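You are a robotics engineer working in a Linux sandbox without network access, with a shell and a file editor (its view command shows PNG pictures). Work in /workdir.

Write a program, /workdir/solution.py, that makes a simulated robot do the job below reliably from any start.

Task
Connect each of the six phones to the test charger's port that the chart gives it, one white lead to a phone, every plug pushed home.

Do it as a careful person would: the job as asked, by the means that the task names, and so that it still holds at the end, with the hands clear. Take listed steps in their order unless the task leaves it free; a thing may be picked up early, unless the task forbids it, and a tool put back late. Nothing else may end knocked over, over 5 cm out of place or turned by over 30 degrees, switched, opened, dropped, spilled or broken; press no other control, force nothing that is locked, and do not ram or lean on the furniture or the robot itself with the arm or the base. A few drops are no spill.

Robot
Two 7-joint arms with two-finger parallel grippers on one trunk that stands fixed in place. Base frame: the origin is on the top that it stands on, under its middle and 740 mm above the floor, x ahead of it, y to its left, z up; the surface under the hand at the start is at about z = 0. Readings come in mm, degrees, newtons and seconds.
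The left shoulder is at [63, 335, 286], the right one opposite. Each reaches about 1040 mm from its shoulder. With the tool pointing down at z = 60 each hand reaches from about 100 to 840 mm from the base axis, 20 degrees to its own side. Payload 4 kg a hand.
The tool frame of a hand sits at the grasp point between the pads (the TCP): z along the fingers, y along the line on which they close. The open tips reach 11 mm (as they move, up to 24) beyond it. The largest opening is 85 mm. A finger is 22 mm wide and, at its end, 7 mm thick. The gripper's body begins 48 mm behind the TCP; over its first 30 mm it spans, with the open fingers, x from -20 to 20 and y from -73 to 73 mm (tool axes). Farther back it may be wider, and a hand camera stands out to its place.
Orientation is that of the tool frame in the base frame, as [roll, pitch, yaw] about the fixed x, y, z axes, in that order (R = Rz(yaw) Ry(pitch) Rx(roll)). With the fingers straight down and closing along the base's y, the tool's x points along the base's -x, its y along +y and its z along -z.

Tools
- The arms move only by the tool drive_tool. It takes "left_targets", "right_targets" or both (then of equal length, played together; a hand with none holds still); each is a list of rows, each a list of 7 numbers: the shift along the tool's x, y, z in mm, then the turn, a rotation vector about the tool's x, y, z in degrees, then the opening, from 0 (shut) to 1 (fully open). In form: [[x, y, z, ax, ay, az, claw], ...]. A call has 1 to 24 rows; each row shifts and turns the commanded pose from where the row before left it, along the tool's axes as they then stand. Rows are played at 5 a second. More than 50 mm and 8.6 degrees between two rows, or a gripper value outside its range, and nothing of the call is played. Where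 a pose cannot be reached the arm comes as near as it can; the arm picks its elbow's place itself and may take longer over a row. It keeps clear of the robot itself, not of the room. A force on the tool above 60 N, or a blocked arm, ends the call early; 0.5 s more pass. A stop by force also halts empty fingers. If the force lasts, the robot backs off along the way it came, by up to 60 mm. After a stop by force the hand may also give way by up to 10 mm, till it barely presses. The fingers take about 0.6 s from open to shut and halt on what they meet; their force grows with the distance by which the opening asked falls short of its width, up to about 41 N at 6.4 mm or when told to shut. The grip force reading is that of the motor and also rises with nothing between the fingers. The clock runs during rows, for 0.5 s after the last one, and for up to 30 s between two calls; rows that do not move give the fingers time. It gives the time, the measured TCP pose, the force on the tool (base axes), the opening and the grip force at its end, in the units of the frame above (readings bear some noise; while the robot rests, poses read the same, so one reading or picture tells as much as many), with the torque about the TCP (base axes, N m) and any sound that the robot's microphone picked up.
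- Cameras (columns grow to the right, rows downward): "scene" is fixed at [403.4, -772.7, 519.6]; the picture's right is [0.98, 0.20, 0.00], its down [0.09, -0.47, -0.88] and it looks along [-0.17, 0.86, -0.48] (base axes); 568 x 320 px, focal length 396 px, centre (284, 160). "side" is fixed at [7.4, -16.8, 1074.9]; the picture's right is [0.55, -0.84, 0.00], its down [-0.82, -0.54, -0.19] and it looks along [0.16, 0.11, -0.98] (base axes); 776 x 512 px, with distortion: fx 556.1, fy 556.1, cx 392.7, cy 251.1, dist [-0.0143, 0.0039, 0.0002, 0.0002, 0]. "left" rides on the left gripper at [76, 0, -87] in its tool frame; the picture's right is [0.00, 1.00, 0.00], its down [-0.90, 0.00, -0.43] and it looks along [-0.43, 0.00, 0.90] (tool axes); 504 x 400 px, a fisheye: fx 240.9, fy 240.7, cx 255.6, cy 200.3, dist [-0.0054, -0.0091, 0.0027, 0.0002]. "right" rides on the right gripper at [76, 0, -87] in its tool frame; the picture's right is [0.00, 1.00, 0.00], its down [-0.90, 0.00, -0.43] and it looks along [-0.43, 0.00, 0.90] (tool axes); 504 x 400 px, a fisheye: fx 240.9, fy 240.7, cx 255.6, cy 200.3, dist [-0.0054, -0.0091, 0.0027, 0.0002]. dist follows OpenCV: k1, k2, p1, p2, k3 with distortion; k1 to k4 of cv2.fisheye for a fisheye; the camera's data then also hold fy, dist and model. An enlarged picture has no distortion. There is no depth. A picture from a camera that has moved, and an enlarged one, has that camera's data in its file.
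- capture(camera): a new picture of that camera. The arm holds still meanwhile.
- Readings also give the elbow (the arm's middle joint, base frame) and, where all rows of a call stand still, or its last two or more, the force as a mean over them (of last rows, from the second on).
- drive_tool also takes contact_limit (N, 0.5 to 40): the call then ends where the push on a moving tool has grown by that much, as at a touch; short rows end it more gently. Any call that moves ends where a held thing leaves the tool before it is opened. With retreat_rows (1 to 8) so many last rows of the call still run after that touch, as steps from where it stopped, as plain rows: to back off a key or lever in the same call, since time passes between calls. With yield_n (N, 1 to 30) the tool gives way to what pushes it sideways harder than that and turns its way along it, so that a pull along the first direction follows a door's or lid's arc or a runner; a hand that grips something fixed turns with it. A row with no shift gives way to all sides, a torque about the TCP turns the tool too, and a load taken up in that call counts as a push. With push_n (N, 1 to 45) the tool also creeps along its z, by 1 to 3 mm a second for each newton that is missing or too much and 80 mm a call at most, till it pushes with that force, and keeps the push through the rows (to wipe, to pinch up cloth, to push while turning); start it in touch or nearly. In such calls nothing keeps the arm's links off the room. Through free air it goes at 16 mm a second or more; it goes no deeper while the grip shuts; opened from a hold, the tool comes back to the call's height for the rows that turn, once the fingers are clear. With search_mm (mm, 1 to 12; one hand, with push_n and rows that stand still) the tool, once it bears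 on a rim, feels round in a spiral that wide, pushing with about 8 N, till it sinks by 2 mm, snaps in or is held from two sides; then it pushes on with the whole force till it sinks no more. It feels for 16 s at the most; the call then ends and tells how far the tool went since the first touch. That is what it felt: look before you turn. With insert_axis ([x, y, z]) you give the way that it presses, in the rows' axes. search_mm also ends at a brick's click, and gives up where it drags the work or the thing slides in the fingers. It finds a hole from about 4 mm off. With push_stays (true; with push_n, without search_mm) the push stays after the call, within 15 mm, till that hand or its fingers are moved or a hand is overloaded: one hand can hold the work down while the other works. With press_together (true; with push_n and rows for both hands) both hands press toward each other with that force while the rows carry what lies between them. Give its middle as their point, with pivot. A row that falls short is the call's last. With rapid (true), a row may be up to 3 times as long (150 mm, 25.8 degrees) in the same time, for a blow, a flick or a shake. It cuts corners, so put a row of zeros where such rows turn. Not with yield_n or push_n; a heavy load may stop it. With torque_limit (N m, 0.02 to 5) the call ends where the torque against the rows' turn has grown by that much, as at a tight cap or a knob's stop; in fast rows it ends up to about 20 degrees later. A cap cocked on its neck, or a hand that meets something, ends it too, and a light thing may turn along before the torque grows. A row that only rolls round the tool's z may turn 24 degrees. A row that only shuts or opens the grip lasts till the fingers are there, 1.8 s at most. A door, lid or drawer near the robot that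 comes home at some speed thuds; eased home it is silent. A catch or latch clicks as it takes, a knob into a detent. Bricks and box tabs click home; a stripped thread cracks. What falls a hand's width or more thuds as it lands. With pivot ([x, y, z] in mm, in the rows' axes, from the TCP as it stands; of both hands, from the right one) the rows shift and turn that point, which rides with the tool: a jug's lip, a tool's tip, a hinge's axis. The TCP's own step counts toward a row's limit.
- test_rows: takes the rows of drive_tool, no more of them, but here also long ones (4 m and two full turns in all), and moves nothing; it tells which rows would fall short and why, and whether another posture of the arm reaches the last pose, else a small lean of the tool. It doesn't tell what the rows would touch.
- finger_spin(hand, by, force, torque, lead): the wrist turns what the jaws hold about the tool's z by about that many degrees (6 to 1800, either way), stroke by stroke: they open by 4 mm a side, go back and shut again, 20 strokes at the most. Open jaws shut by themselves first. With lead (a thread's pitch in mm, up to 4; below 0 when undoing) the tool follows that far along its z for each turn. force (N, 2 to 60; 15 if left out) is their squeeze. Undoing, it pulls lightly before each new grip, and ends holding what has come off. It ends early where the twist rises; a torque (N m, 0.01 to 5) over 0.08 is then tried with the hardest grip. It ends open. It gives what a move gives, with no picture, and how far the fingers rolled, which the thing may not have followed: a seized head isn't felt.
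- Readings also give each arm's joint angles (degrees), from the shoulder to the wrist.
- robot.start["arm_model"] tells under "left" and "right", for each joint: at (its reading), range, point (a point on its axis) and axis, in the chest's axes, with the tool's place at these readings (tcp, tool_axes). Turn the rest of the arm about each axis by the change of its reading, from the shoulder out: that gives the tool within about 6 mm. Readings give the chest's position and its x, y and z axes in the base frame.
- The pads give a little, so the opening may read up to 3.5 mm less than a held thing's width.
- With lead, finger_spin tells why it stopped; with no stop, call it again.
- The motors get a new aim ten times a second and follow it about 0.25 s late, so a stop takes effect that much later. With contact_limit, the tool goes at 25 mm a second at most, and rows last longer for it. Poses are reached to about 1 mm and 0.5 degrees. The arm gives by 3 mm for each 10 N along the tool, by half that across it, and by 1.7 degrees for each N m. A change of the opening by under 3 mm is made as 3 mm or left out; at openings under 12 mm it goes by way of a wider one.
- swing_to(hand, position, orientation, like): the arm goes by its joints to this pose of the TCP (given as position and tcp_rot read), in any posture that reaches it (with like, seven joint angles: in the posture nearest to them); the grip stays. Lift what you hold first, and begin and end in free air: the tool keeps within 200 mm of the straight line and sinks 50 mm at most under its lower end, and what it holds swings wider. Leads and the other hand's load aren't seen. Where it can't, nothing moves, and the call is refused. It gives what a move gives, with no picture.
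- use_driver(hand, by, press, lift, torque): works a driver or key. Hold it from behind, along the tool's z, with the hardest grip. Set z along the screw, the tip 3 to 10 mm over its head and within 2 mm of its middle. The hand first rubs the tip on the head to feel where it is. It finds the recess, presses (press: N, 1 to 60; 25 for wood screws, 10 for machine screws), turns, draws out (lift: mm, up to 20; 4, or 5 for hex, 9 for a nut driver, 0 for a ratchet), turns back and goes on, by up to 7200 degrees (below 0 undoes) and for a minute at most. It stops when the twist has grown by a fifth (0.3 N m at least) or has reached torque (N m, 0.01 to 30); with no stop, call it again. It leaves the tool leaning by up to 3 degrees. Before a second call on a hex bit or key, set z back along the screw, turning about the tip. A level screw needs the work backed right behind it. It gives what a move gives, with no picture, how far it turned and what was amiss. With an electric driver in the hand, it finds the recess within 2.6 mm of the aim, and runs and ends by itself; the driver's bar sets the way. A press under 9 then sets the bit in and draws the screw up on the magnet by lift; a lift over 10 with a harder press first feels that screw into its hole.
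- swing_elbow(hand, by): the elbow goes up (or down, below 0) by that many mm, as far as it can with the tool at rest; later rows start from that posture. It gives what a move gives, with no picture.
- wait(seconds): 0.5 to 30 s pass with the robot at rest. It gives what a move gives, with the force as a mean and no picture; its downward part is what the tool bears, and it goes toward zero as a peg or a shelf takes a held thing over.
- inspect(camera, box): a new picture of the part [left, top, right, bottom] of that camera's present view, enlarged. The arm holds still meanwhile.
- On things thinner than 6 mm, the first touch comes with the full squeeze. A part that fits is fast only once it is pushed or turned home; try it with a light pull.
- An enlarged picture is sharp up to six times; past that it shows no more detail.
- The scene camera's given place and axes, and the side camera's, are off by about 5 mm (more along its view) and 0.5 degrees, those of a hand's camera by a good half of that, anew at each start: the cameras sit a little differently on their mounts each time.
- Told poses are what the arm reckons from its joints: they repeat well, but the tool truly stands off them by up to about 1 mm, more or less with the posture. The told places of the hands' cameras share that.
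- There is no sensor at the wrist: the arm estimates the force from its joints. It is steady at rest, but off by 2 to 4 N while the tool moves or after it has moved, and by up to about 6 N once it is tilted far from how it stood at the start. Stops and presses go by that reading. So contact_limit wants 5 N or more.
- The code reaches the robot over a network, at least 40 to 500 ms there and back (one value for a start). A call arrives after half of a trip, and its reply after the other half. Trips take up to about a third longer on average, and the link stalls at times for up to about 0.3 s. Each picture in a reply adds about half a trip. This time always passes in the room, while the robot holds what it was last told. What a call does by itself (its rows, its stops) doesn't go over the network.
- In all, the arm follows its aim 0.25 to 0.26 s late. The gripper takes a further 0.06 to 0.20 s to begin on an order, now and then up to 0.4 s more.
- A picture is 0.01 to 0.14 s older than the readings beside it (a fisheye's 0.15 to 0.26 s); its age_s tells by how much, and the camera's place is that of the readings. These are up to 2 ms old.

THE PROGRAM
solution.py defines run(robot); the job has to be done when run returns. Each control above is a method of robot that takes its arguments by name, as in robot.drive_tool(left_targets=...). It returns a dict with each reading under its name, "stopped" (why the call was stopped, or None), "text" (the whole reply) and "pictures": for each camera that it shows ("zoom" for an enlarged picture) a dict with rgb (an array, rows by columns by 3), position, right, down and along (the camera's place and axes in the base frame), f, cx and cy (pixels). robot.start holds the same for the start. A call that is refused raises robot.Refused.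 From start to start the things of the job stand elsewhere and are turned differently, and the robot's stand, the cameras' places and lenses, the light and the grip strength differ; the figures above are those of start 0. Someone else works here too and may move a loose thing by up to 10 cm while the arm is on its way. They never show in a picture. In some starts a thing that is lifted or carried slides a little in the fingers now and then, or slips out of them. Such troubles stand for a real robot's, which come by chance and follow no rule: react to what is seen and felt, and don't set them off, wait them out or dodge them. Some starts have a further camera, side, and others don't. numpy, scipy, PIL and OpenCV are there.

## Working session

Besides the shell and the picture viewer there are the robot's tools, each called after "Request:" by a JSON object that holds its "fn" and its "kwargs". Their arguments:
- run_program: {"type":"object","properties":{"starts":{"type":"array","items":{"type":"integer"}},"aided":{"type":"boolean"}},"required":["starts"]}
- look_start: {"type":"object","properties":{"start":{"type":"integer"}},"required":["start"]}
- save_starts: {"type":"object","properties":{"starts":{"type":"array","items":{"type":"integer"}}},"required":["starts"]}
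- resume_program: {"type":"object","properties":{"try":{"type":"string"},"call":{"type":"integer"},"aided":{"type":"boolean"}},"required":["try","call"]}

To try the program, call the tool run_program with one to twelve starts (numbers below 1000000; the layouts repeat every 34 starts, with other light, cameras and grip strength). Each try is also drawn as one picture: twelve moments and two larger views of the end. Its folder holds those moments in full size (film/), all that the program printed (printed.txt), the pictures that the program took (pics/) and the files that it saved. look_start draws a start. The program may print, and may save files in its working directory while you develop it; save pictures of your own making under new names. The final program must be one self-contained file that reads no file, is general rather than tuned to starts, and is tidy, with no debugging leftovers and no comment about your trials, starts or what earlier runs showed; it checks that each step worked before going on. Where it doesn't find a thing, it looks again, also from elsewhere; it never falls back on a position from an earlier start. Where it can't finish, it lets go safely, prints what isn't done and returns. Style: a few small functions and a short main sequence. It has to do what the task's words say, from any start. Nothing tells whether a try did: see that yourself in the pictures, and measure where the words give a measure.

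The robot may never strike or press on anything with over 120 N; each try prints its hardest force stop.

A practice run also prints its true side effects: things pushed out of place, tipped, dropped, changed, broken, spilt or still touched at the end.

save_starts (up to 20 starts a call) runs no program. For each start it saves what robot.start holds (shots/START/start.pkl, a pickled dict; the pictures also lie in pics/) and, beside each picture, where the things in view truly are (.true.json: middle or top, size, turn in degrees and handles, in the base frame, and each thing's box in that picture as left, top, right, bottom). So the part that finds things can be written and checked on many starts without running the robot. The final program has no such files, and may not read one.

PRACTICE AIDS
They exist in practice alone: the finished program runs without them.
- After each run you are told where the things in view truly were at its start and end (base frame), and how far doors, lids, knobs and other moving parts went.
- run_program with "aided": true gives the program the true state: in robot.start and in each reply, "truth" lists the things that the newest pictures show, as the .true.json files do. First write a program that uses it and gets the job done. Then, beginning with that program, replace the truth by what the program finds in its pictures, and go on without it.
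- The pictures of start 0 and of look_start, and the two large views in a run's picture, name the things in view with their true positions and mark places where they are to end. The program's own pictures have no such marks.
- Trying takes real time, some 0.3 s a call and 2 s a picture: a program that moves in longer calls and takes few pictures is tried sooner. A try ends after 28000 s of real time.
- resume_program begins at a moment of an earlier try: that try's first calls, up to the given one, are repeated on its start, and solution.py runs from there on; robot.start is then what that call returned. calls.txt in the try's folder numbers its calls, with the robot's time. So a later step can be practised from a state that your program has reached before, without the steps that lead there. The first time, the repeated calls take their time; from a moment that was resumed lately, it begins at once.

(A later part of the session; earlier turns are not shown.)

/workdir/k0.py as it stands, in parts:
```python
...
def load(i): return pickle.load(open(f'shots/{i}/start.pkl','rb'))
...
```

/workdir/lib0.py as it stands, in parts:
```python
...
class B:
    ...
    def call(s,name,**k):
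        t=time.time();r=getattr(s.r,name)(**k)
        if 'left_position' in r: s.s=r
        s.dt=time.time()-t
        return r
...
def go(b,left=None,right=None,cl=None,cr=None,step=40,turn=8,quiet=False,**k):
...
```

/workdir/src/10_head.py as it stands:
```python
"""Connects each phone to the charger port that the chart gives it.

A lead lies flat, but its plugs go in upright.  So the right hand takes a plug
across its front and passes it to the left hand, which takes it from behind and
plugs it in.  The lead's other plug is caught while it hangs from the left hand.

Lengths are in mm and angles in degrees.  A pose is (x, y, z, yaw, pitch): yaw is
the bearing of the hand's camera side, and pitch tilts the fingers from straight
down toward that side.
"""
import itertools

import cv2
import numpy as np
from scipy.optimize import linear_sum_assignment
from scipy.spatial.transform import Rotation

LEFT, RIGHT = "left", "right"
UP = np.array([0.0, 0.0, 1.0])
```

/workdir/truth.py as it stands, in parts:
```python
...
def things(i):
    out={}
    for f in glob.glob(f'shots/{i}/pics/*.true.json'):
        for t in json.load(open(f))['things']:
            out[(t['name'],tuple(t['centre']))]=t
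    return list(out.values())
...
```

```bash
cd /workdir && cat lib0.py && cat src/old_motion.txt && cat tcal.py && cat truth.py mont.py
```

```text
import numpy as np, time, pickle
from scipy.spatial.transform import Rotation as Rot
np.set_printoptions(precision=2,suppress=True,linewidth=150)
def frame(z,x):
    z=np.array(z,float);z/=np.linalg.norm(z);x=np.array(x,float);x-=z*(x@z);x/=np.linalg.norm(x)
    return np.c_[x,np.cross(z,x),z]
class B:
    def __init__(s,robot):
        s.r=robot;s.s=robot.start;s.claw={h:min(1,s.s[h+'_opening']/85) for h in('left','right')};s.n=0;s.hint={}
    def pose(s,h): return np.array(s.s[h+'_position']),Rot.from_euler('xyz',s.s[h+'_tcp_rot'],degrees=True).as_matrix()
    def call(s,name,**k):
        t=time.time();r=getattr(s.r,name)(**k)
        if 'left_position' in r: s.s=r
        s.dt=time.time()-t
        return r
    def rows(s,h,p,R,claw,step=40,turn=7):
        p0,R0=s.pose(h);p=np.array(p,float)
        rv=Rot.from_matrix(R0.T@R).as_rotvec()
        n=int(max(1,np.ceil(np.linalg.norm(p-p0)/step),np.ceil(np.degrees(np.linalg.norm(rv))/turn)))
        return [[*((R0@Rot.from_rotvec(rv*i/n).as_matrix()).T@(p-p0)/n),*np.degrees(rv/n),claw] for i in range(n)]
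    def move(s,h,p=None,R=None,claw=None,step=40,turn=7,**k):
        p0,R0=s.pose(h)
        if p is None:p=p0
        if R is None:R=R0
        if claw is not None:s.claw[h]=claw
        rows=s.rows(h,p,R,s.claw[h],step,turn)
        for i in range(0,len(rows),24):
            r=s.call('drive_tool',**{h+'_targets':[[float(v) for v in w] for w in rows[i:i+24]]},**k)
            if r['stopped']:break
        p1,R1=s.pose(h)
        print(h,'to',np.array(p),'err',p1-p,round(np.degrees(Rot.from_matrix(R1.T@R).magnitude()),2),'F',r[h+'_contact_force'],'open',r[h+'_opening'],r[h+'_grasp_force'],'q',r[h+'_joint angles'],r['stopped'],'t',r['clock'],round(s.dt,1),list(r.get('pictures',{})))
        return r
    def pic(s,cam,box=None,name=None):
        r=s.call('capture',camera=cam) if box is None else s.call('inspect',camera=cam,box=[int(b) for b in box])
        v=r['pictures']['zoom' if box is not None else cam]

        if name: pickle.dump((v,{k:x for k,x in s.s.items() if k not in('pictures','text')}),open(name+'.pkl','wb'))
        return v
def proj(v,P):
    d=np.asarray(P,float)-v['position'];x,y,z=d@v['right'],d@v['down'],d@v['along']
    if v.get('model')=='fisheye':
        r=np.hypot(x,y);t=np.arctan2(r,z);k=v['dist'];s=t*(1+k[0]*t**2+k[1]*t**4+k[2]*t**6+k[3]*t**8)/np.maximum(r,1e-9)
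    else: s=1/z
    return np.stack([v['cx']+v['f']*x*s,v['cy']+v.get('fy',v['f'])*y*s],-1)
def ray(v,uv):
    uv=np.asarray(uv,float);x=(uv[...,0]-v['cx'])/v['f'];y=(uv[...,1]-v['cy'])/v.get('fy',v['f'])
    z=np.ones_like(x)
    if v.get('model')=='fisheye':
        r=np.hypot(x,y);t=r.copy();k=v['dist']
        for _ in range(6): t=r/(1+k[0]*t**2+k[1]*t**4+k[2]*t**6+k[3]*t**8)
        s=np.sin(t)/np.maximum(r,1e-9);x=x*s;y=y*s;z=np.cos(t)
    return x[...,None]*v['right']+y[...,None]*v['down']+z[...,None]*v['along']
def onz(v,uv,z):
    d=ray(v,uv);return v['position']+d*((z-v['position'][2])/d[...,2])[...,None]
def loadpic(f):
    import json,cv2
    v=json.load(open(f+'.json'));v={k:(np.array(x) if isinstance(x,list) else x) for k,x in v.items()};v['rgb']=cv2.imread(f+'.png')[...,::-1].copy();return v
def tri(obs):
    A=np.zeros((3,3));b=np.zeros(3)
    for v,uv in obs:
        d=ray(v,np.array(uv,float));d=d/np.linalg.norm(d);M=np.eye(3)-np.outer(d,d);A+=M;b+=M@v['position']
    P=np.linalg.solve(A,b);return P,[round(float(np.linalg.norm(proj(v,P)-uv)),1) for v,uv in obs]
def ortho(v,z,x0,x1,y0,y1,s=1):
    import cv2
    X,Y=np.meshgrid(np.arange(x1,x0,-1/s),np.arange(y1,y0,-1/s),indexing='ij')
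    uv=proj(v,np.stack([X,Y,X*0+z],-1)).astype(np.float32)
    return cv2.remap(v['rgb'],uv[...,0],uv[...,1],cv2.INTER_CUBIC)
SH={'left':np.array([60,335,286.]),'right':np.array([60,-335,286.])}
SG={'left':np.array([-1,1,1,1,1,1,1]),'right':np.array([1,1,-1,1,-1,1,-1])}
LIM=np.array([175,126,175,145,175,117,175.])
U,F,W=421.,314.5,309.5
def zyz(M): return np.arctan2(M[1,2],M[0,2]),np.arccos(np.clip(M[2,2],-1,1)),np.arctan2(M[2,1],-M[2,0])
def ik(h,p,R,sw=0):
    w=np.array(p,float)-W*R[:,2]-SH[h];d=np.linalg.norm(w)
    if not abs(U-F)<d<U+F: return None
    e=w/d;up=np.array([0,0,1.])-e*e[2];up/=np.linalg.norm(up);s=np.radians(sw)
    n=up*np.cos(s)+np.cross(up,e)*np.sin(s)
    c=(U*U+d*d-F*F)/(2*d);el=e*c+n*np.sqrt(U*U-c*c)
    z=el/U;f=(w-el)/F;x=f-z*(f@z);x/=np.linalg.norm(x);M=np.c_[x,np.cross(z,x),z]
    q4=np.arccos(f@z);M4=M@Rot.from_euler('y',q4).as_matrix()
    u=np.degrees([*zyz(M),q4,*zyz(M4.T@R@np.diag([-1,-1,1]))])
    return u*SG[h],el+SH[h]
def branches(q):
    out=[]
    for a in (0,1):
        for b in (0,1):
            r=q.copy()
            if a: r[0]+=180;r[1]*=-1;r[2]+=180
            if b: r[4]+=180;r[5]*=-1;r[6]+=180
            out.append((r+180)%360-180)
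    return out
def swing(b,h,p,R,sw=0):
    q0=np.array(b.s[h+'_joint angles']);q,_=ik(h,p,R,sw)
    q=min(branches(q),key=lambda r:np.abs(r-q0).sum()*.3+np.abs(r[[0,2,4,6]]).sum())
    r=b.call('swing_to',hand=h,position=[float(x) for x in p],orientation=[float(x) for x in Rot.from_matrix(R).as_euler('xyz',degrees=True)],like=[float(x) for x in q])
    p1,R1=b.pose(h)
    print(h,'swing',np.array(p),'err',p1-p,round(np.degrees(Rot.from_matrix(R1.T@R).magnitude()),2),'like',q.round(),'q',r[h+'_joint angles'],r['stopped'],'t',r['clock'],round(b.dt,1))
def zoom(b,cam,P,w):
    v=b.pic(cam);c=np.clip(proj(v,P),w,[504-w,400-w]);return b.pic(cam,[c[0]-w,c[1]-w,c[0]+w,c[1]+w])
def rot(yaw,pitch=0,roll=0):
    return Rot.from_euler('ZXY',[yaw,roll,-pitch],degrees=True).as_matrix()@np.diag([1.,-1,-1])
def yp(b,h):
    p,R=b.pose(h);q=np.array(b.s[h+'_joint angles'])*SG[h]
    yaw=np.degrees(np.arctan2(R[0,1],-R[1,1]));hint=b.hint.get(h,q[0]+q[2]-q[4]-q[6])
    yaw+=360*np.round((hint-yaw)/360)
    return np.array([*p,yaw,np.degrees(np.arctan2(R[2,0],-R[2,2])),np.degrees(np.arcsin(-R[2,1]))])
def go(b,left=None,right=None,cl=None,cr=None,step=40,turn=8,quiet=False,**k):
    paths={}
    if cl is not None:b.claw['left']=cl
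    if cr is not None:b.claw['right']=cr
    for h,way in(('left',left),('right',right)):
        if way is None: continue
        way=np.array([[*w,0][:6] for w in (way if np.ndim(way[0]) else [way])],float);cur=yp(b,h);pts=[]
        for w in way:
            n=int(max(1,np.ceil(np.linalg.norm(w[:3]-cur[:3])/step),np.ceil(np.linalg.norm(w[3:]-cur[3:])/turn)))
            pts+=[cur+(w-cur)*(i+1)/n for i in range(n)];cur=w
        paths[h]=pts
    n=max(map(len,paths.values()));rows={}
    for h,pts in paths.items():
        p,R=b.pose(h);rows[h]=[]
        for w in pts+pts[-1:]*(n-len(pts)):
            R1=rot(*w[3:]);rows[h].append([float(x) for x in(*(R.T@(w[:3]-p)),*Rot.from_matrix(R.T@R1).as_rotvec(degrees=True),b.claw[h])]);p,R=w[:3],R1
    for i in range(0,n,24):
        r=b.call('drive_tool',**{h+'_targets':x[i:i+24] for h,x in rows.items()},**k)
        if r['stopped']:break
    for h,pts in paths.items():
        b.hint[h]=pts[-1][3]
        if not quiet: print(h[0],pts[-1].round(),'err',(yp(b,h)-pts[-1]).round(1),'F',r[h+'_contact_force'],'op',r[h+'_opening'],'q',np.round(r[h+'_joint angles']).astype(int),r['stopped'] or '','t',r['clock'],round(b.dt))
    return r
def give(P,be):
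    s,c=np.sin(np.radians(be)),np.cos(np.radians(be));A=np.array([0,-c,-s]);T=np.array([0,-s,c]);P=np.array(P,float)
    return (lambda a=0,t=0:[*(P+(14+a)*A+(20.3+t)*T),90,be]),(lambda a=0,t=0:[*(P+(a-23)*A+t*T),-90,90-be])

# ---------------------------------------------------------------- arms

def bearing(yaw):
    return np.array([np.cos(np.radians(yaw)), np.sin(np.radians(yaw)), 0.0])


def azimuth(vector):
    return np.degrees(np.arctan2(vector[1], vector[0]))


def axes(pose):
    """The tool's x, y and z axes at a pose, as columns."""
    ahead, sin, cos = bearing(pose[3]), np.sin(np.radians(pose[4])), np.cos(np.radians(pose[4]))
    return np.column_stack([ahead * cos + UP * sin, bearing(pose[3] - 90), ahead * sin - UP * cos])


def steps(pose, waypoints, step=40):
    """Poses from pose through the waypoints, near enough together for one row each."""
    path = []
    for goal in np.array(waypoints, float).reshape(-1, 5):
        change = goal - pose
        count = int(np.ceil(max(np.linalg.norm(change[:3]) / step, np.linalg.norm(change[3:]) / 7.5, 1e-3)))
        path += [pose + change * (i + 1) / count for i in range(count)]
        pose = goal
    return path


class Arm:
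    """One arm's kinematics, for rehearsing a path before it is driven."""

    # Balls (x, y, z, radius) in the tool frame that enclose the hand and its camera.
    HAND = np.array([[0, 0, -150, 48], [0, 0, -105, 48], [-35, 0, -100, 28], [50, 0, -98, 28], [78, 0, -98, 28],
                     [0, 45, -65, 26], [0, -45, -65, 26], [0, 22, -25, 18], [0, -22, -25, 18]], float)

    def __init__(self, model, chest):
        self.rest = np.array(model["at"])
        self.low, self.high = np.array(model["range"]).T
        self.points, self.hinges = np.array(model["point"]) + chest, np.array(model["axis"])
        self.tcp, self.tool = np.array(model["tcp"]) + chest, np.array(model["tool_axes"]).T

    def chain(self, joints):
        """The joints' points and axes and the tool's place and axes."""
        turn, shift, points, hinges = np.eye(3), np.zeros(3), [], []
        for point, hinge, angle in zip(self.points, self.hinges, np.radians(joints - self.rest)):
            points.append(turn @ point + shift)
            hinges.append(turn @ hinge)
            turn = turn @ cv2.Rodrigues(hinge * angle)[0]
            shift = points[-1] - turn @ point
        return np.array(points), np.array(hinges), turn @ self.tcp + shift, turn @ self.tool

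    def follow(self, joints, path):
        """The postures along a path, moving the joints least, up to where the arm falls short."""
        postures = []
        for pose in path:
            free = np.ones(7)
            for _ in range(8):
                points, hinges, tcp, tool = self.chain(joints)
                error = np.r_[(pose[:3] - tcp) / 1000, cv2.Rodrigues(axes(pose) @ tool.T)[0].ravel()]
                if np.linalg.norm(error) < 0.002:
                    break
                jacobian = np.hstack([np.cross(hinges, tcp - points) / 1000, hinges]).T * free
                change = jacobian.T @ np.linalg.solve(jacobian @ jacobian.T + 1e-5 * np.eye(6), error)
                wanted = joints + np.degrees(change)
                joints = np.clip(wanted, self.low + 3, self.high - 3)
                free[joints != wanted] = 0
            else:
                break
            postures.append(joints)
        return postures

    def balls(self, joints):
        """Balls (x, y, z, radius) that enclose the moving part of the arm."""
        points, _, tcp, tool = self.chain(joints)
        corners = [points[1], points[3], points[5], tcp - 150 * tool[:, 2]]
        links = [a + (b - a) * t for a, b in zip(corners, corners[1:]) for t in (0.25, 0.5, 0.75, 1)]
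        return np.vstack([np.c_[links, np.full(len(links), 54)], np.c_[tcp + self.HAND[:, :3] @ tool.T, self.HAND[:, 3]]])


def gap(balls, others):
    return (np.linalg.norm(balls[:, None, :3] - others[:, :3], axis=2) - balls[:, 3:] - others[:, 3]).min()

import pickle,time
exec(open('src/10_head.py').read()+open('src/20_view.py').read())
from mont import mont
np.set_printoptions(precision=1,suppress=True,linewidth=200)
E=[];acc=[];ims=[];t=time.time()
for i in range(34):
  s=pickle.load(open(f'shots/{i}/start.pkl','rb'))
  for h in ('left','right'):
    v=View(s['pictures'][h]);p=np.array(s[h+'_position']);R=Rotation.from_euler('xyz',s[h+'_tcp_rot'],degrees=True).as_matrix()
    e=camera_error(v,p,R);E.append(e)
    v=View(s['pictures'][h],R@e)
    Z,Y=np.meshgrid(np.arange(20,-35,-.2),np.r_[np.arange(-57,-35,.2),np.arange(35,57,.2)],indexing='ij')
    o=v.sample(v.picture['rgb'],p+np.stack([Y*0+11,Y,Z],-1)@R.T)[...,::-1];o=(255*(o/255)**.6).astype(np.uint8).copy();acc.append(o.astype(float))
    o[45,::4]=(0,0,255);o[::4,72]=(0,0,255);o[::4,147]=(0,0,255);ims.append(o)
E=np.array(E);print(E.mean(0),E.std(0),np.abs(E).max(0),(time.time()-t)/68)
ims.append(np.mean(acc,0).astype(np.uint8))
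mont(ims,'v/m.png',12,150,188,labels=[str(k//2) for k in range(69)])
import json,glob,numpy as np
def things(i):
    out={}
    for f in glob.glob(f'shots/{i}/pics/*.true.json'):
        for t in json.load(open(f))['things']:
            out[(t['name'],tuple(t['centre']))]=t
    return list(out.values())
if __name__=='__main__':
    import cv2
    names=set()
    ims=[]
    for i in range(34):
        T=things(i); names|={t['name'] for t in T}
        im=np.full((300,480,3),255,np.uint8)
        P=lambda p:(int(240-(p[1]-100)*0.35),int(250-p[0]*0.35))
        for s in (1,-1): cv2.circle(im,P([60,330*s]),16,(128,128,128),-1)
        cv2.circle(im,P([0,0]),14,(0,0,0),-1)
        for t in T:
            if 'corners' in t: cv2.polylines(im,[np.array([P(c) for c in t['corners']])],True,(0,150,0))
            else: cv2.circle(im,P(t['centre']),3,(0,0,255),-1)
        cv2.putText(im,f"{i} n={sum('plug' in t['name'] for t in T)}",(5,25),0,0.7,(0,0,255),2); ims.append(im[40:,40:400])
        cv2.putText(ims[-1],f"{i}",(5,25),0,0.7,(0,0,255),2)
    print(names)
    while len(ims)<35: ims.append(ims[0]*0)
    cv2.imwrite('v/lay.png',np.vstack([np.hstack(ims[k:k+5]) for k in range(0,35,5)]))
import sys,cv2,numpy as np
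def mont(ims,out,cols=3,w=504,h=504,labels=None):
    T=[]
    for k,im in enumerate(ims):
        lab=labels[k] if labels else ''
        if isinstance(im,str): lab=lab or im.split('/')[-1][:-4]; im=cv2.imread(im)
        s=min(w/im.shape[1],h/im.shape[0]);im=cv2.resize(im,None,fx=s,fy=s,interpolation=cv2.INTER_AREA if s<1 else cv2.INTER_CUBIC)
        t=np.zeros((h,w,3),np.uint8);t[:min(h,im.shape[0]),:min(w,im.shape[1])]=im[:h,:w]
        cv2.putText(t,str(lab),(3,15),0,0.5,(0,0,255),1);T.append(t)
    while len(T)%cols:T.append(T[0]*0)
    cv2.imwrite(out,np.vstack([np.hstack(T[k:k+cols]) for k in range(0,len(T),cols)]))
if __name__=='__main__':
    a=sys.argv[1:];cols=3;w=h=504
    if a[0][0].isdigit() and ',' in a[0]: cols,w,h=map(int,a.pop(0).split(','))
    mont(a,'v/m.png',cols,w,h)
```

```bash
cd /workdir && python3 mont.py 2,776,512 start0/pics/000_scene.png start0/pics/000_side.png start0/pics/000_left.png start0/pics/000_right.png && cat solution.py && ls runs runs/005_start0 runs/005_start0/pics runs/013_start0/pics
```

```text
import sys,os
sys.path.insert(0,'/workdir')
from lib0 import *
def hang(b):
    r=b.call('capture',camera='scene')
    t=[t for t in r.get('truth',[]) if 'plug' in t['name'] and 20<t['centre'][2]<300]
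    print('  t',[{k:v for k,v in x.items() if k not in('name','box')} for x in t])
    return t
def run(robot):
    b=B(robot);b.claw['left']=0
    go(b,left=[260,170,500,-90,30],right=[280,50,200,65,10])
    for k in range(6): hang(b)
    go(b,right=[[290,100,130,65,60],[260,100,130,90,90]],cr=.6)
    for k in range(4): hang(b)
    b.pic('right');b.pic('left');b.pic('scene',[170,0,370,200])
    for w in ([260,170,500,-90,45],[260,170,500,-90,30,15],[260,170,500,-60,30]):
        go(b,left=w);b.call('wait',seconds=2);hang(b);hang(b);b.pic('right')
runs:
003_start0
004_start0
005_start0
005_start12
005_start25
005_start3
006_start0
007_start0
008_start0
009_start0
010_start0
011_start0
012_start0
013_start0

runs/005_start0:
calls.txt
film
film.png
pics
printed.txt
solution.py

runs/005_start0/pics:
000_left.json
000_left.png
000_right.json
000_right.png
000_scene.json
000_scene.png
000_side.json
000_side.png
002_left.json
002_left.png
003_zoom.json
003_zoom.png
004_zoom.json
004_zoom.png
005_zoom.json
005_zoom.png
006_right.json
006_right.png
007_zoom.json
007_zoom.png
008_zoom.json
008_zoom.png
009_zoom.json
009_zoom.png
012_left.json
012_left.png
013_right.json
013_right.png

runs/013_start0/pics:
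026_scene.json
026_scene.png
027_scene.json
027_scene.png
028_scene.json
028_scene.png
029_scene.json
029_scene.png
030_scene.json
030_scene.png
031_scene.json
031_scene.png
033_scene.json
033_scene.png
034_scene.json
034_scene.png
035_scene.json
035_scene.png
036_scene.json
036_scene.png
037_right.json
037_right.png
038_left.json
038_left.png
039_zoom.json
039_zoom.png
042_scene.json
042_scene.png
043_scene.json
043_scene.png
044_right.json
044_right.png
047_scene.json
047_scene.png
048_scene.json
048_scene.png
049_right.json
049_right.png
052_scene.json
052_scene.png
053_scene.json
053_scene.png
054_right.json
054_right.png
```

View /workdir/v/m.png

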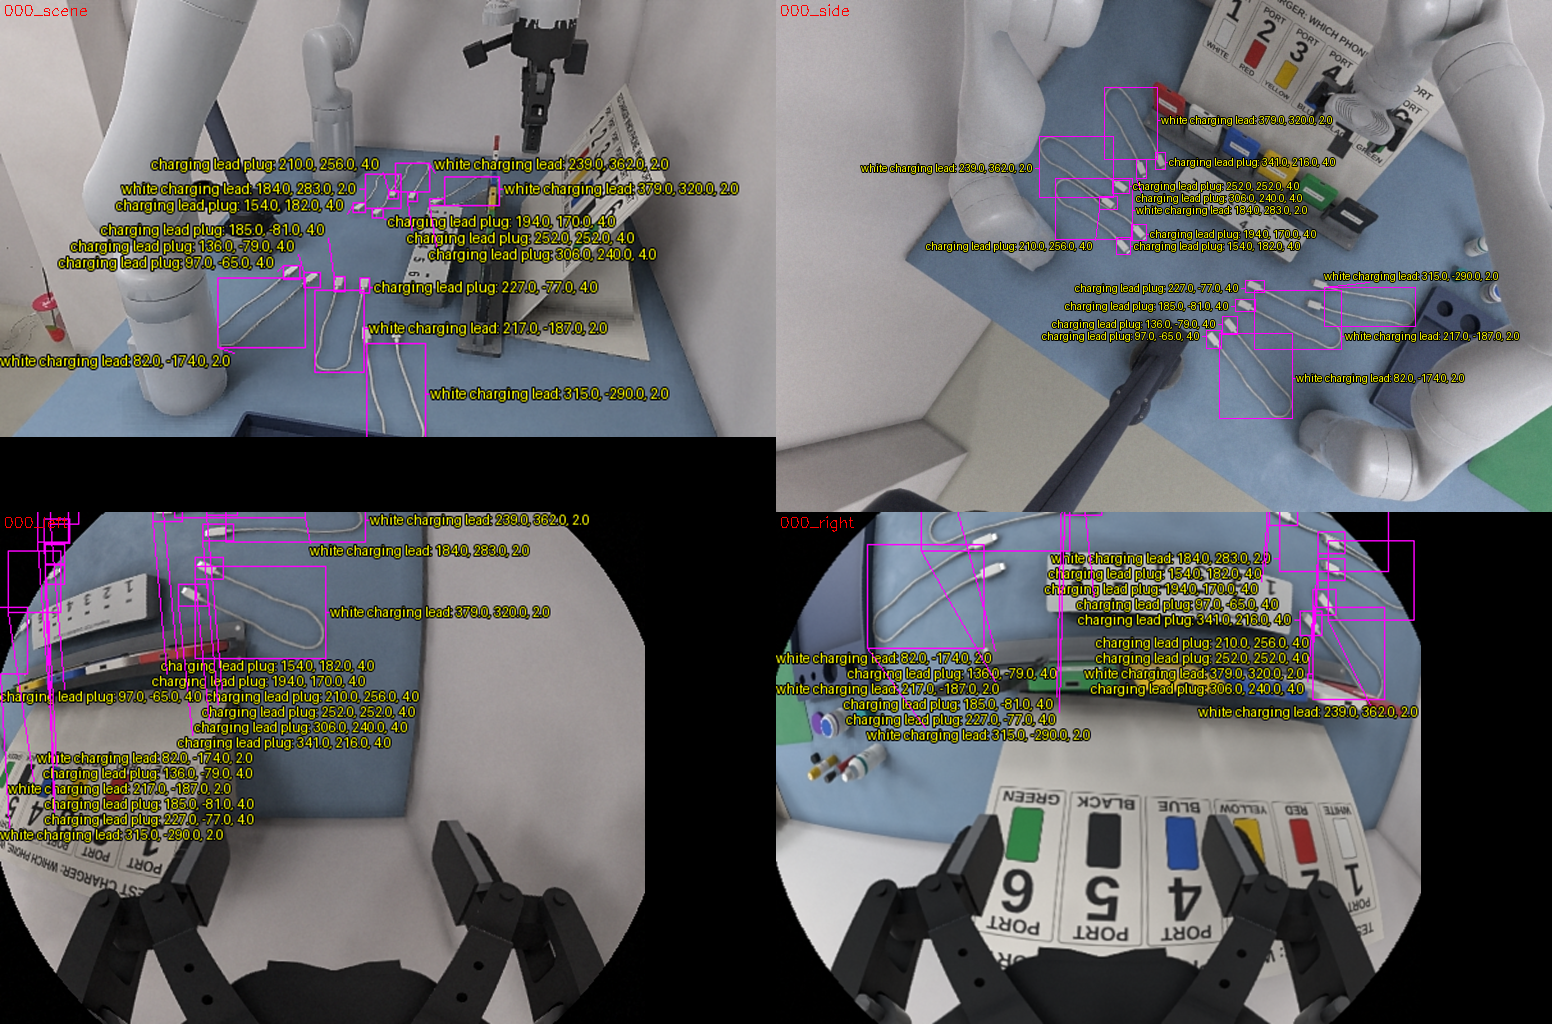

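```bash
cd /workdir && cat runs/005_start0/solution.py; python3 mont.py 4,504,400 runs/005_start{0,3,12,25}/pics/{002_left,006_right,012_left,013_right}.png; python3 - <<'E'
import pickle
s=pickle.load(open('/workdir/shots/0/start.pkl','rb'))
print(s['arm_model']['left']);print([k for k in s]);print({k:v for k,v in s['pictures']['left'].items() if k!='rgb'})
E
```

```text
import sys,os
sys.path.insert(0,'/workdir')
from lib0 import *
def both(b,pl,Rl,pr,Rr,claw):
    rl=b.rows('left',pl,Rl,claw);rr=b.rows('right',pr,Rr,claw);n=max(len(rl),len(rr))
    z=[0,0,0,0,0,0,claw]
    b.call('drive_tool',left_targets=[[float(v) for v in r] for r in rl+[z]*(n-len(rl))],right_targets=[[float(v) for v in r] for r in rr+[z]*(n-len(rr))])
def run(robot):
    import builtins;pr=builtins.print;builtins.print=lambda *a,**k:None
    b=B(robot);t=time.time()
    D=frame([0,0,-1],[-1,0,0])
    both(b,[350,330,320],D,[350,-30,320],D,0)
    for h in('left','right'):
        b.pic(h)
        b.pic(h,[56,20,256,220]);b.pic(h,[256,20,456,220]);b.pic(h,[156,60,356,260])
    both(b,[230,260,320],D,[230,-130,320],D,0)
    for h in('left','right'):
        b.pic(h)
    pr(t,time.time())
{'at': [32.23, 23.4, 62.93, 84.31, -20.8, 84.81, -149.44], 'range': [[-175.0, 175.0], [-126.0, 126.0], [-175.0, 175.0], [2.0, 145.0], [-175.0, 175.0], [-117.0, 117.0], [-175.0, 175.0]], 'point': [[60.0, 330.0, -128.3], [62.9, 334.5, 0.0], [136.9, 295.4, 193.1], [210.5, 245.6, 383.9], [392.0, 346.0, 363.2], [483.0, 399.5, 353.7], [483.3, 399.5, 186.3]], 'axis': [[0.0, 0.0, -1.0], [0.5334, 0.8459, 0.0], [0.3359, -0.2118, 0.9178], [-0.4486, 0.8208, 0.3536], [0.8574, 0.5069, -0.0889], [-0.5089, 0.8608, -0.0001], [0.0014, 0.0007, -1.0]], 'slides': [False, False, False, False, False, False, False], 'tcp': [483.5, 399.6, 44.2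], 'tool_axes': [[-1.0, -0.0005, -0.0014], [-0.0005, 1.0, 0.0007], [0.0014, 0.0007, -1.0]]}
['stopped', 'text', 'clock', 'left_position', 'left_tcp_rot', 'left_contact_force', 'left_ft_torque', 'left_opening', 'left_grasp_force', 'left_joint angles', 'left_elbow', 'right_position', 'right_tcp_rot', 'right_contact_force', 'right_ft_torque', 'right_opening', 'right_grasp_force', 'right_joint angles', 'right_elbow', 'chest position', 'chest axes', 'pictures', 'arm_model']
{'position': array([406.6, 398.4, 416.7]), 'right': array([-1.3e-03,  1.0e+00,  5.0e-04]), 'down': array([9.018e-01, 9.000e-04, 4.322e-01]), 'along': array([ 4.322e-01,  9.000e-04, -9.018e-01]), 'f': 240.9, 'cx': 255.6, 'cy': 200.3, 'fy': 240.7, 'dist': array([-0.0054, -0.0091,  0.0027,  0.0002]), 'model': 'fisheye', 'age_s': 0.205}[ WARN:0@0.036] global loadsave.cpp:275 findDecoder imread_('runs/005_start3/pics/006_right.png'): can't open/read file: check file path/integrity
Traceback (most recent call last):
  File "/workdir/mont.py", line 15, in <module>
    mont(a,'v/m.png',cols,w,h)
    ~~~~^^^^^^^^^^^^^^^^^^^^^^
  File "/workdir/mont.py", line 7, in mont
    s=min(w/im.shape[1],h/im.shape[0]);im=cv2.resize(im,None,fx=s,fy=s,interpolation=cv2.INTER_AREA if s<1 else cv2.INTER_CUBIC)
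            ^^^^^^^^
AttributeError: 'NoneType' object has no attribute 'shape'
```

View /workdir/v/m.png

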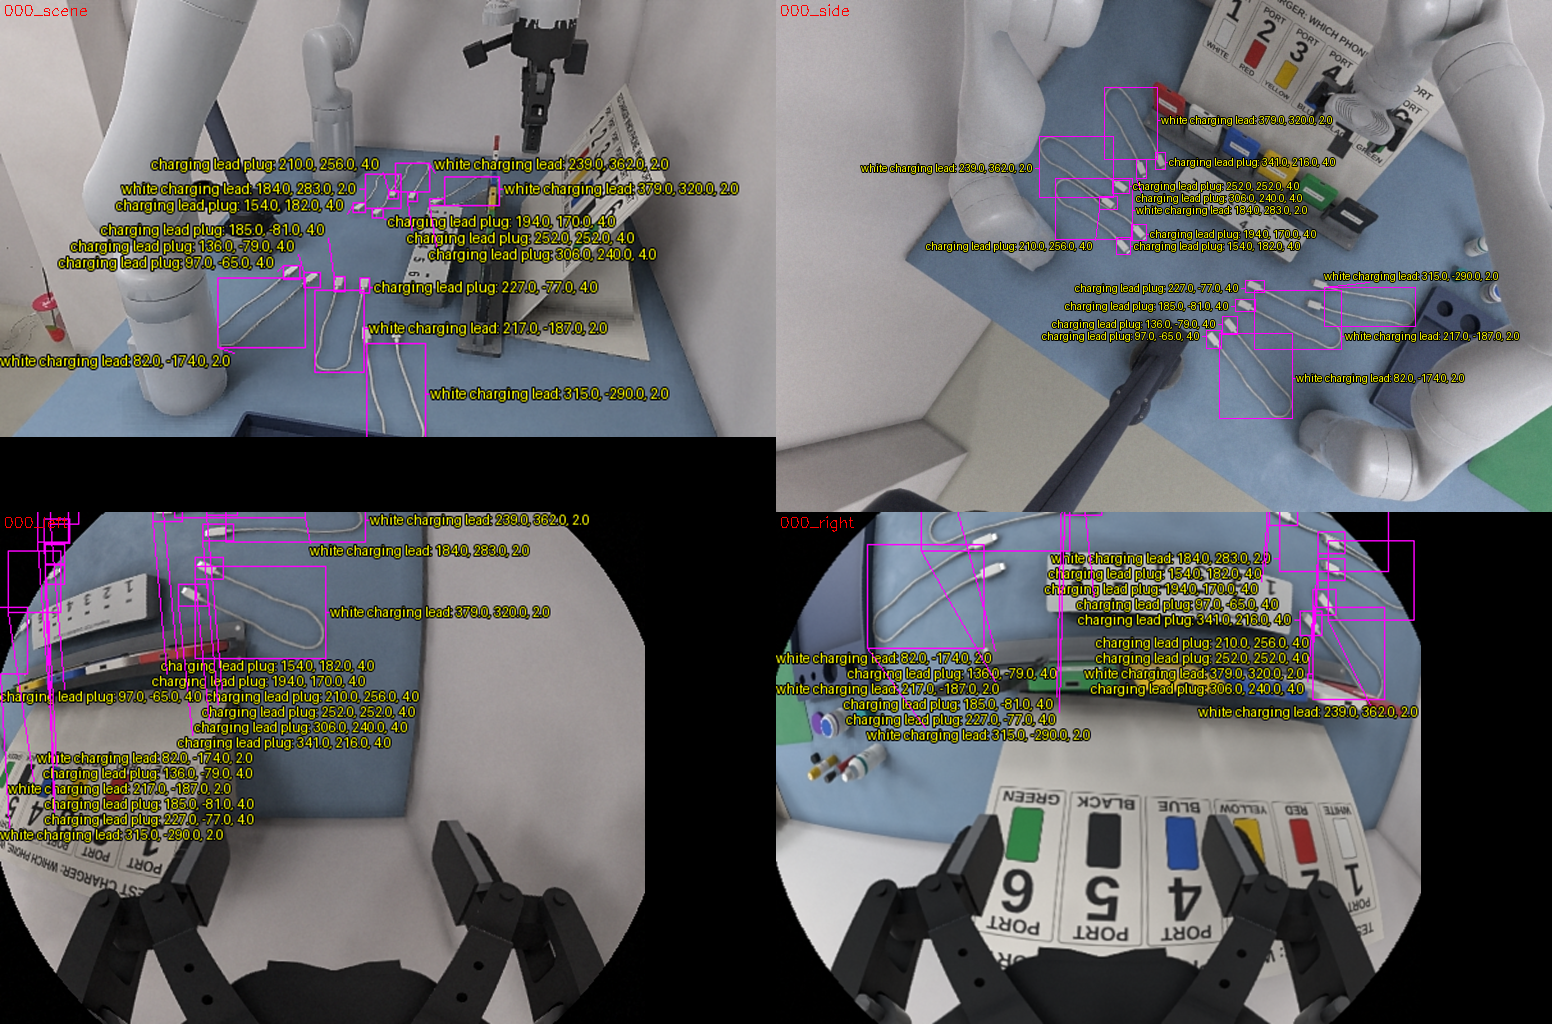

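```bash
cd /workdir && ls runs/005_start{3,12,25}/pics/*.png | tr '\n' ' '; python3 mont.py 4,460,365 $(for s in 0 3 12 25; do ls runs/005_start$s/pics/*_{left,right}.png | grep -v 000_ | sort; done)
```

```text
runs/005_start12/pics/000_left.png runs/005_start12/pics/000_right.png runs/005_start12/pics/000_scene.png runs/005_start12/pics/000_side.png runs/005_start12/pics/002_left.png runs/005_start12/pics/003_zoom.png runs/005_start12/pics/004_zoom.png runs/005_start12/pics/005_zoom.png runs/005_start12/pics/006_right.png runs/005_start12/pics/008_zoom.png runs/005_start12/pics/009_zoom.png runs/005_start12/pics/010_zoom.png runs/005_start12/pics/012_left.png runs/005_start12/pics/013_right.png runs/005_start25/pics/000_left.png runs/005_start25/pics/000_right.png runs/005_start25/pics/000_scene.png runs/005_start25/pics/000_side.png runs/005_start25/pics/002_left.png runs/005_start25/pics/003_zoom.png runs/005_start25/pics/004_zoom.png runs/005_start25/pics/005_zoom.png runs/005_start25/pics/006_right.png runs/005_start25/pics/007_zoom.png runs/005_start25/pics/008_zoom.png runs/005_start25/pics/009_zoom.png runs/005_start25/pics/012_left.png runs/005_start25/pics/013_right.png runs/005_start3/pics/000_left.png runs/005_start3/pics/000_right.png runs/005_start3/pics/000_scene.png runs/005_start3/pics/000_side.png runs/005_start3/pics/002_left.png runs/005_start3/pics/003_zoom.png runs/005_start3/pics/005_zoom.png runs/005_start3/pics/006_zoom.png runs/005_start3/pics/007_right.png runs/005_start3/pics/008_zoom.png runs/005_start3/pics/009_zoom.png runs/005_start3/pics/010_zoom.png runs/005_start3/pics/013_left.png runs/005_start3/pics/014_right.png 
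```

View /workdir/v/m.png

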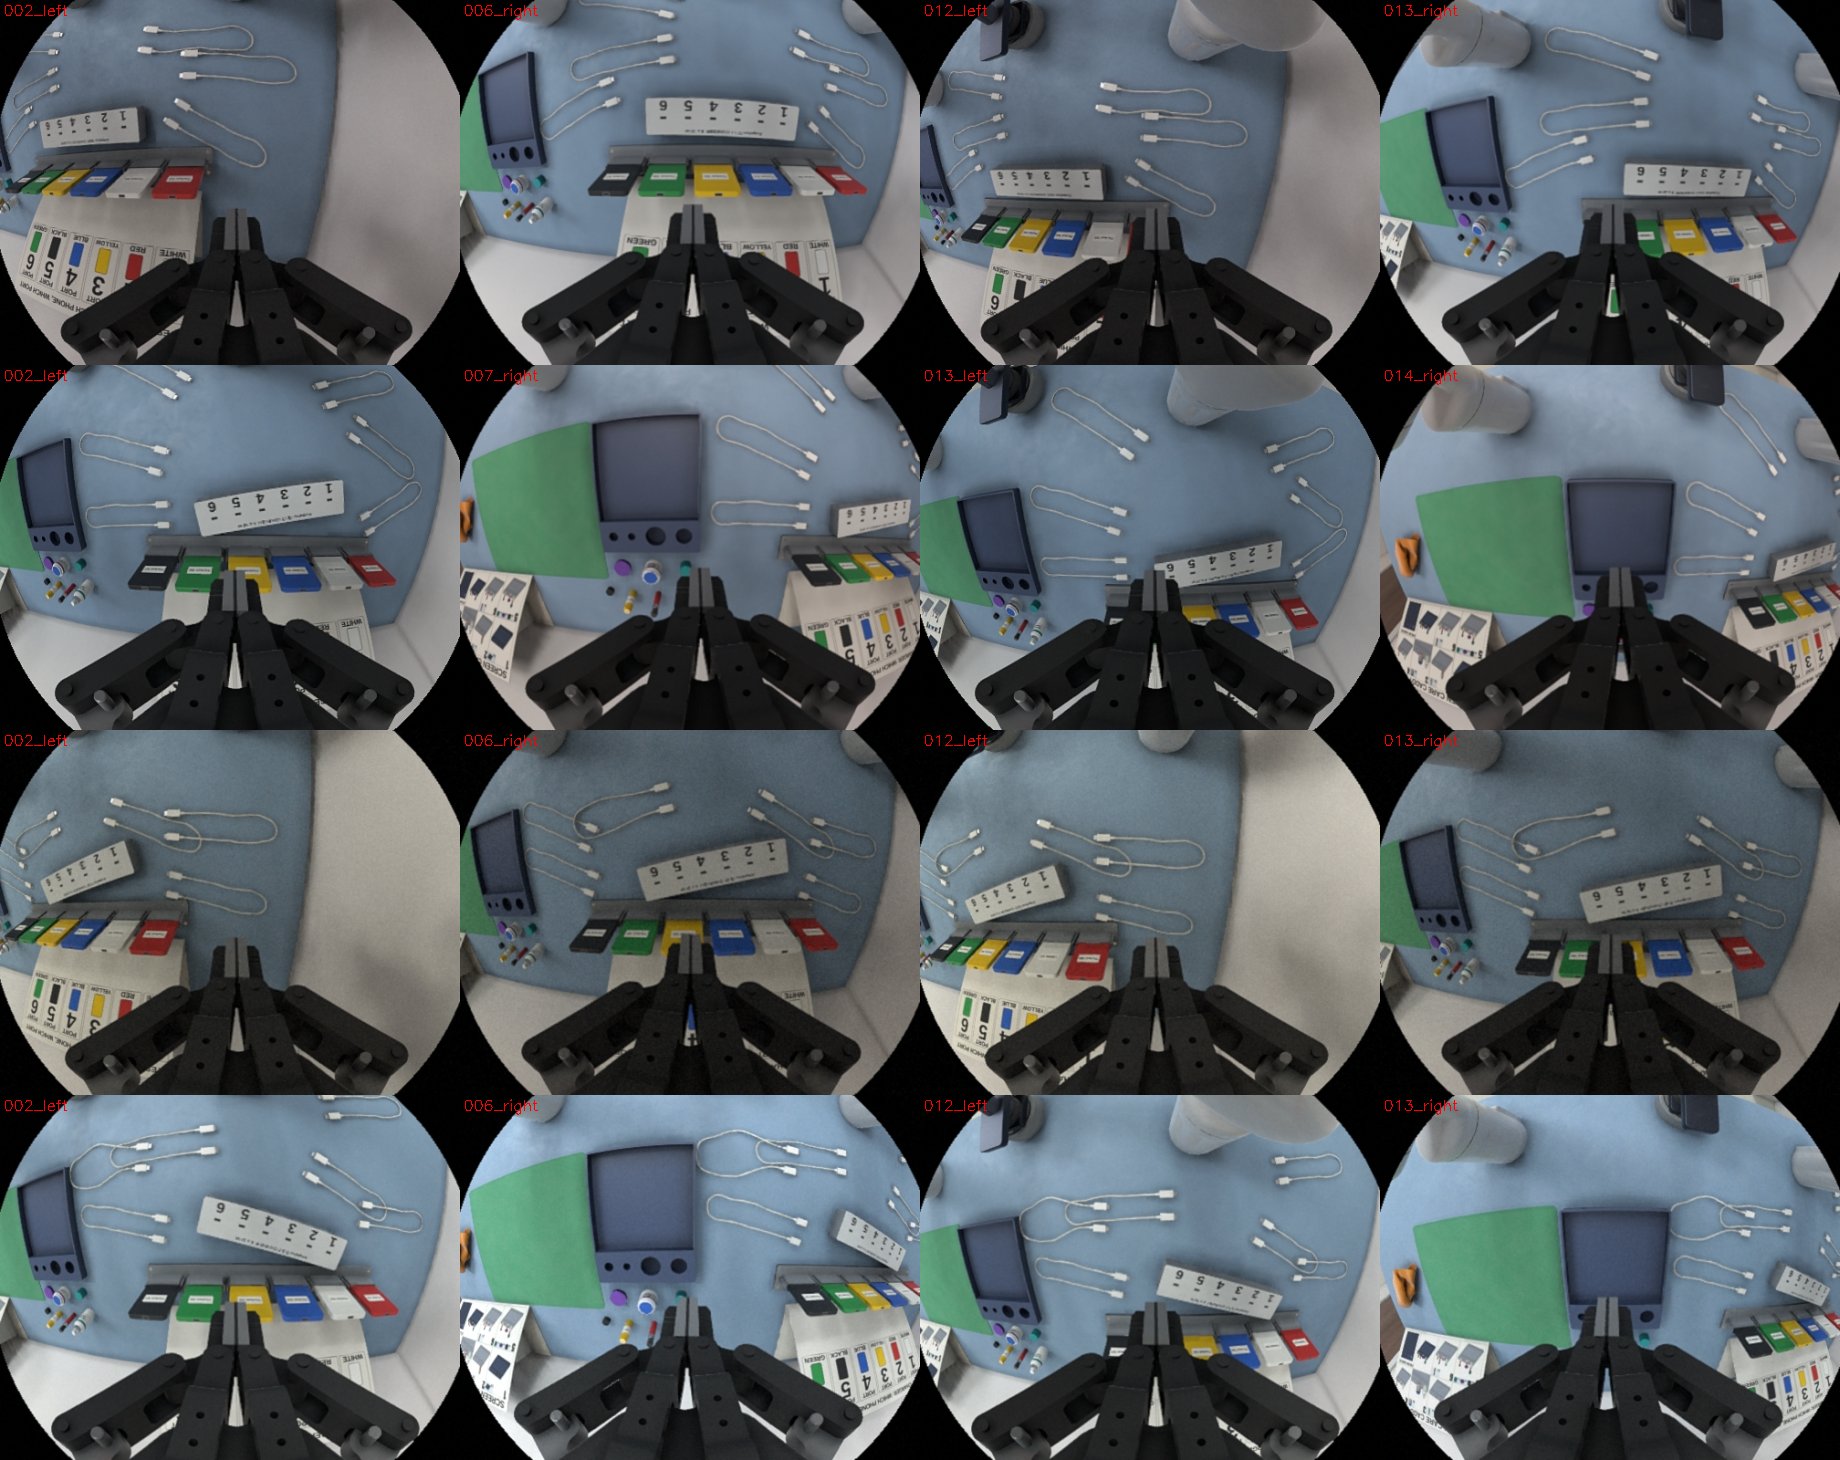

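```bash
cd /workdir && python3 - <<'E'
import pickle,numpy as np
np.set_printoptions(precision=0,suppress=True,linewidth=200)
from truth import things
for i in range(34):
    s=pickle.load(open(f'shots/{i}/start.pkl','rb'))
    P=np.array([t['centre'] for t in things(i) if 'plug' in t['name']])
    print(i,*[np.array(s[h+k]) for h in('left','right') for k in('_position','_elbow')],np.array(s['left_tcp_rot'])[2].round(),np.array(s['left_joint angles']),len(P),P[:,1].mean().round(),np.array(s['chest position']))
E
```

```text
0 [484. 400. 330.] [210. 246. 670.] [457. -54. 272.] [ 229. -254.  664.] -180.0 [  32.   23.   63.   84.  -21.   85. -149.] 10 101.0 [ -0.  -0. 286.]
1 [536. 448. 268.] [290. 260. 631.] [376.  -1. 344.] [ 163. -230.  681.] 180.0 [  19.   34.   58.   80.  -29.   81. -141.] 10 170.0 [  0.  -0. 286.]
2 [433. 156. 292.] [192. 340. 685.] [ 494. -227.  304.] [ 258. -435.  642.] -180.0 [ -2.  19. -36.  90.  12.  74. 144.] 10 34.0 [  0.  -0. 286.]
3 [170. 663. 347.] [ 79. 366. 705.] [376.  24. 284.] [ 177. -208.  671.] -180.0 [ -54.    5.   20.   94.   -2.   81. -106.] 10 422.0 [ -0.  -0. 286.]
4 [449. 468. 351.] [168. 332. 693.] [376.  -4. 332.] [ 159. -229.  682.] 180.0 [   2.   14.   30.   83.   -7.   84. -153.] 10 149.0 [ -0.   0. 286.]
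5 [459. 290. 356.] [182. 439. 674.] [375. -28. 284.] [ 169. -248.  684.] 180.0 [-38.  24. -67.  82.  22.  88. 153.] 10 75.0 [  0.   0. 286.]
6 [460. 289. 312.] [197. 455. 664.] [ 445. -117.  299.] [ 217. -323.  676.] 180.0 [-40.  27. -69.  89.  25.  82. 149.] 10 49.0 [ -0.   0. 286.]
7 [430. 162. 279.] [192. 343. 685.] [ 492. -230.  266.] [ 259. -431.  643.] -180.0 [ -3.  19. -36.  93.  12.  72. 144.] 10 12.0 [ -0.   0. 286.]
8 [420. 185. 306.] [164. 350. 693.] [ 431. -158.  311.] [ 193. -353.  684.] 180.0 [ -7.  15. -37.  92.   9.  76. 149.] 10 30.0 [ -0.  -0. 286.]
9 [414. 201. 297.] [145. 338. 698.] [ 429. -165.  269.] [ 204. -360.  680.] -180.0 [ -1.  12. -26.  96.   6.  73. 154.] 10 52.0 [  0.  -0. 286.]
10 [490. 380. 343.] [189. 298. 685.] [374. -46. 338.] [ 158. -271.  691.] 180.0 [  17.   18.   33.   81.  -10.   84. -164.] 10 163.0 [  0.   0. 286.]
11 [420. 466. 295.] [164. 306. 693.] [376.  11. 330.] [ 168. -222.  678.] -180.0 [  17.   14.   48.   97.  -11.   74. -147.] 10 307.0 [ -0.   0. 286.]
12 [470. 273. 335.] [189. 408. 679.] [ 439. -137.  315.] [ 200. -334.  683.] -180.0 [-28.  22. -53.  84.  17.  83. 155.] 10 45.0 [  0.  -0. 286.]
13 [342. 526. 360.] [ 87. 346. 705.] [372.  54. 230.] [ 195. -179.  655.] -180.0 [ -20.    4.   16.   93.   -1.   83. -144.] 10 247.0 [  0.  -0. 286.]
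14 [517. 355. 284.] [231. 242. 660.] [375. -32. 279.] [ 170. -250.  684.] -180.0 [  30.   26.   51.   85.  -21.   78. -157.] 10 88.0 [ -0.  -0. 286.]
15 [413. 203. 340.] [141. 354. 698.] [450. -92. 288.] [ 229. -303.  670.] -180.0 [-12.  12. -39.  90.   8.  81. 152.] 10 45.0 [  0.   0. 286.]
16 [506. 370. 263.] [222. 276. 670.] [450. -93. 263.] [ 234. -300.  668.] 180.0 [  21.   23.   38.   90.  -15.   72. -160.] 10 92.0 [  0.   0. 286.]
17 [523. 372. 338.] [235. 246. 659.] [374. -39. 318.] [ 159. -260.  689.] -180.0 [  28.   27.   55.   76.  -22.   88. -155.] 10 104.0 [  0.  -0. 286.]
18 [496. 385. 315.] [216. 246. 667.] [373. -44. 282.] [ 167. -261.  687.] -180.0 [  31.   24.   58.   85.  -21.   82. -152.] 10 54.0 [  0.  -0. 286.]
19 [487. 240. 257.] [219. 364. 674.] [ 436. -146.  288.] [ 201. -337.  682.] 180.0 [-10.  23. -31.  91.  12.  70. 157.] 10 23.0 [  0.  -0. 286.]
20 [476. 262. 273.] [205. 391. 676.] [ 436. -147.  359.] [ 186. -338.  687.] 180.0 [-20.  23. -42.  91.  16.  72. 156.] 10 24.0 [  0.   0. 286.]
21 [408. 212. 276.] [147. 345. 697.] [ 431. -162.  328.] [ 187. -356.  686.] 180.0 [ -6.  12. -30. 100.   7.  69. 154.] 10 37.0 [  0.  -0. 286.]
22 [340. 526. 359.] [ 86. 346. 706.] [376.  21. 352.] [ 164. -212.  676.] 180.0 [ -21.    4.   15.   93.   -1.   83. -143.] 10 232.0 [  0.   0. 286.]
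23 [479. 256. 318.] [202. 395. 677.] [ 445. -114.  260.] [ 226. -315.  672.] -180.0 [-22.  22. -47.  84.  16.  81. 155.] 10 48.0 [  0.  -0. 286.]
24 [406. 216. 302.] [133. 344. 700.] [ 498. -219.  275.] [ 265. -424.  641.] -180.0 [ -6.  10. -29.  97.   5.  74. 156.] 10 24.0 [ -0.   0. 286.]
25 [485. 575. 258.] [258. 376. 654.] [374.  34. 319.] [ 168. -200.  671.] 180.0 [ -11.   28.   30.   81.  -14.   74. -138.] 10 404.0 [ -0.  -0. 286.]
26 [452. 434. 255.] [201. 283. 679.] [375.  23. 297.] [ 175. -211.  673.] -180.0 [  21.   20.   49.   99.  -16.   69. -148.] 10 132.0 [ -0.  -0. 286.]
27 [510. 329. 251.] [246. 172. 629.] [ 448. -106.  279.] [ 226. -314.  672.] -180.0 [  43.   35.   71.   91.  -33.   78. -148.] 10 40.0 [  0.   0. 286.]
28 [411. 417. 283.] [154. 263. 690.] [377.  -9. 302.] [ 170. -236.  681.] -180.0 [  40.   15.   68.  103.  -15.   72. -148.] 10 129.0 [  0.   0. 286.]
29 [499. 216. 260.] [248. 384. 658.] [ 426. -171.  354.] [ 175. -360.  689.] -180.0 [-14.  28. -44.  87.  20.  73. 147.] 10 5.0 [ -0.  -0. 286.]
30 [378. 545. 323.] [139. 352. 699.] [372.  55. 313.] [ 181. -191.  664.] -180.0 [ -11.   11.   28.   93.   -5.   78. -140.] 10 212.0 [  0.  -0. 286.]
31 [470. 273. 260.] [199. 390. 679.] [ 445. -116.  256.] [ 228. -318.  672.] -180.0 [-21.  22. -39.  94.  14.  69. 158.] 10 24.0 [  0.  -0. 286.]
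32 [479. 257. 265.] [203. 363. 680.] [ 485. -246.  307.] [ 228. -422.  661.] 180.0 [-10.  21. -28.  92.  10.  70. 160.] 10 10.0 [ -0.   0. 286.]
33 [454. 432. 332.] [176. 292. 688.] [372. -50. 349.] [ 152. -272.  692.] 180.0 [  22.   16.   49.   88.  -12.   82. -152.] 10 96.0 [  0.  -0. 286.]
```

```bash
cd /workdir && cat > solution.py <<'E'
import sys,os
sys.path.insert(0,'/workdir')
from lib0 import *
def run(robot):
    b=B(robot);out={}
    def shot(name,h,box=None):
        r=b.call('capture',camera=h) if box is None else b.call('inspect',camera=h,box=box)
        out[name,h]=dict(pic=r['pictures']['zoom' if box else h],truth=r.get('truth'),s={k:x for k,x in b.s.items() if k not in('pictures','text','truth','arm_model')})
    b.hint={'left':180,'right':180}
    go(b,left=[330,330,330,180,-30],right=[330,-30,330,180,-30],quiet=True)
    for h in('left','right'): shot('front',h)
    go(b,left=[270,310,320,180,0],right=[270,-30,320,180,0],quiet=True)
    for h in('left','right'): shot('top',h)
    go(b,left=[330,310,300,180,25],right=[330,-30,300,180,25],cl=0,cr=0,quiet=True)
    for h in('left','right'): shot('shut',h);shot('tips',h,[196,195,316,315])
    pickle.dump(out,open('survey.pkl','wb'))
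E
```

```text
(no output)
```

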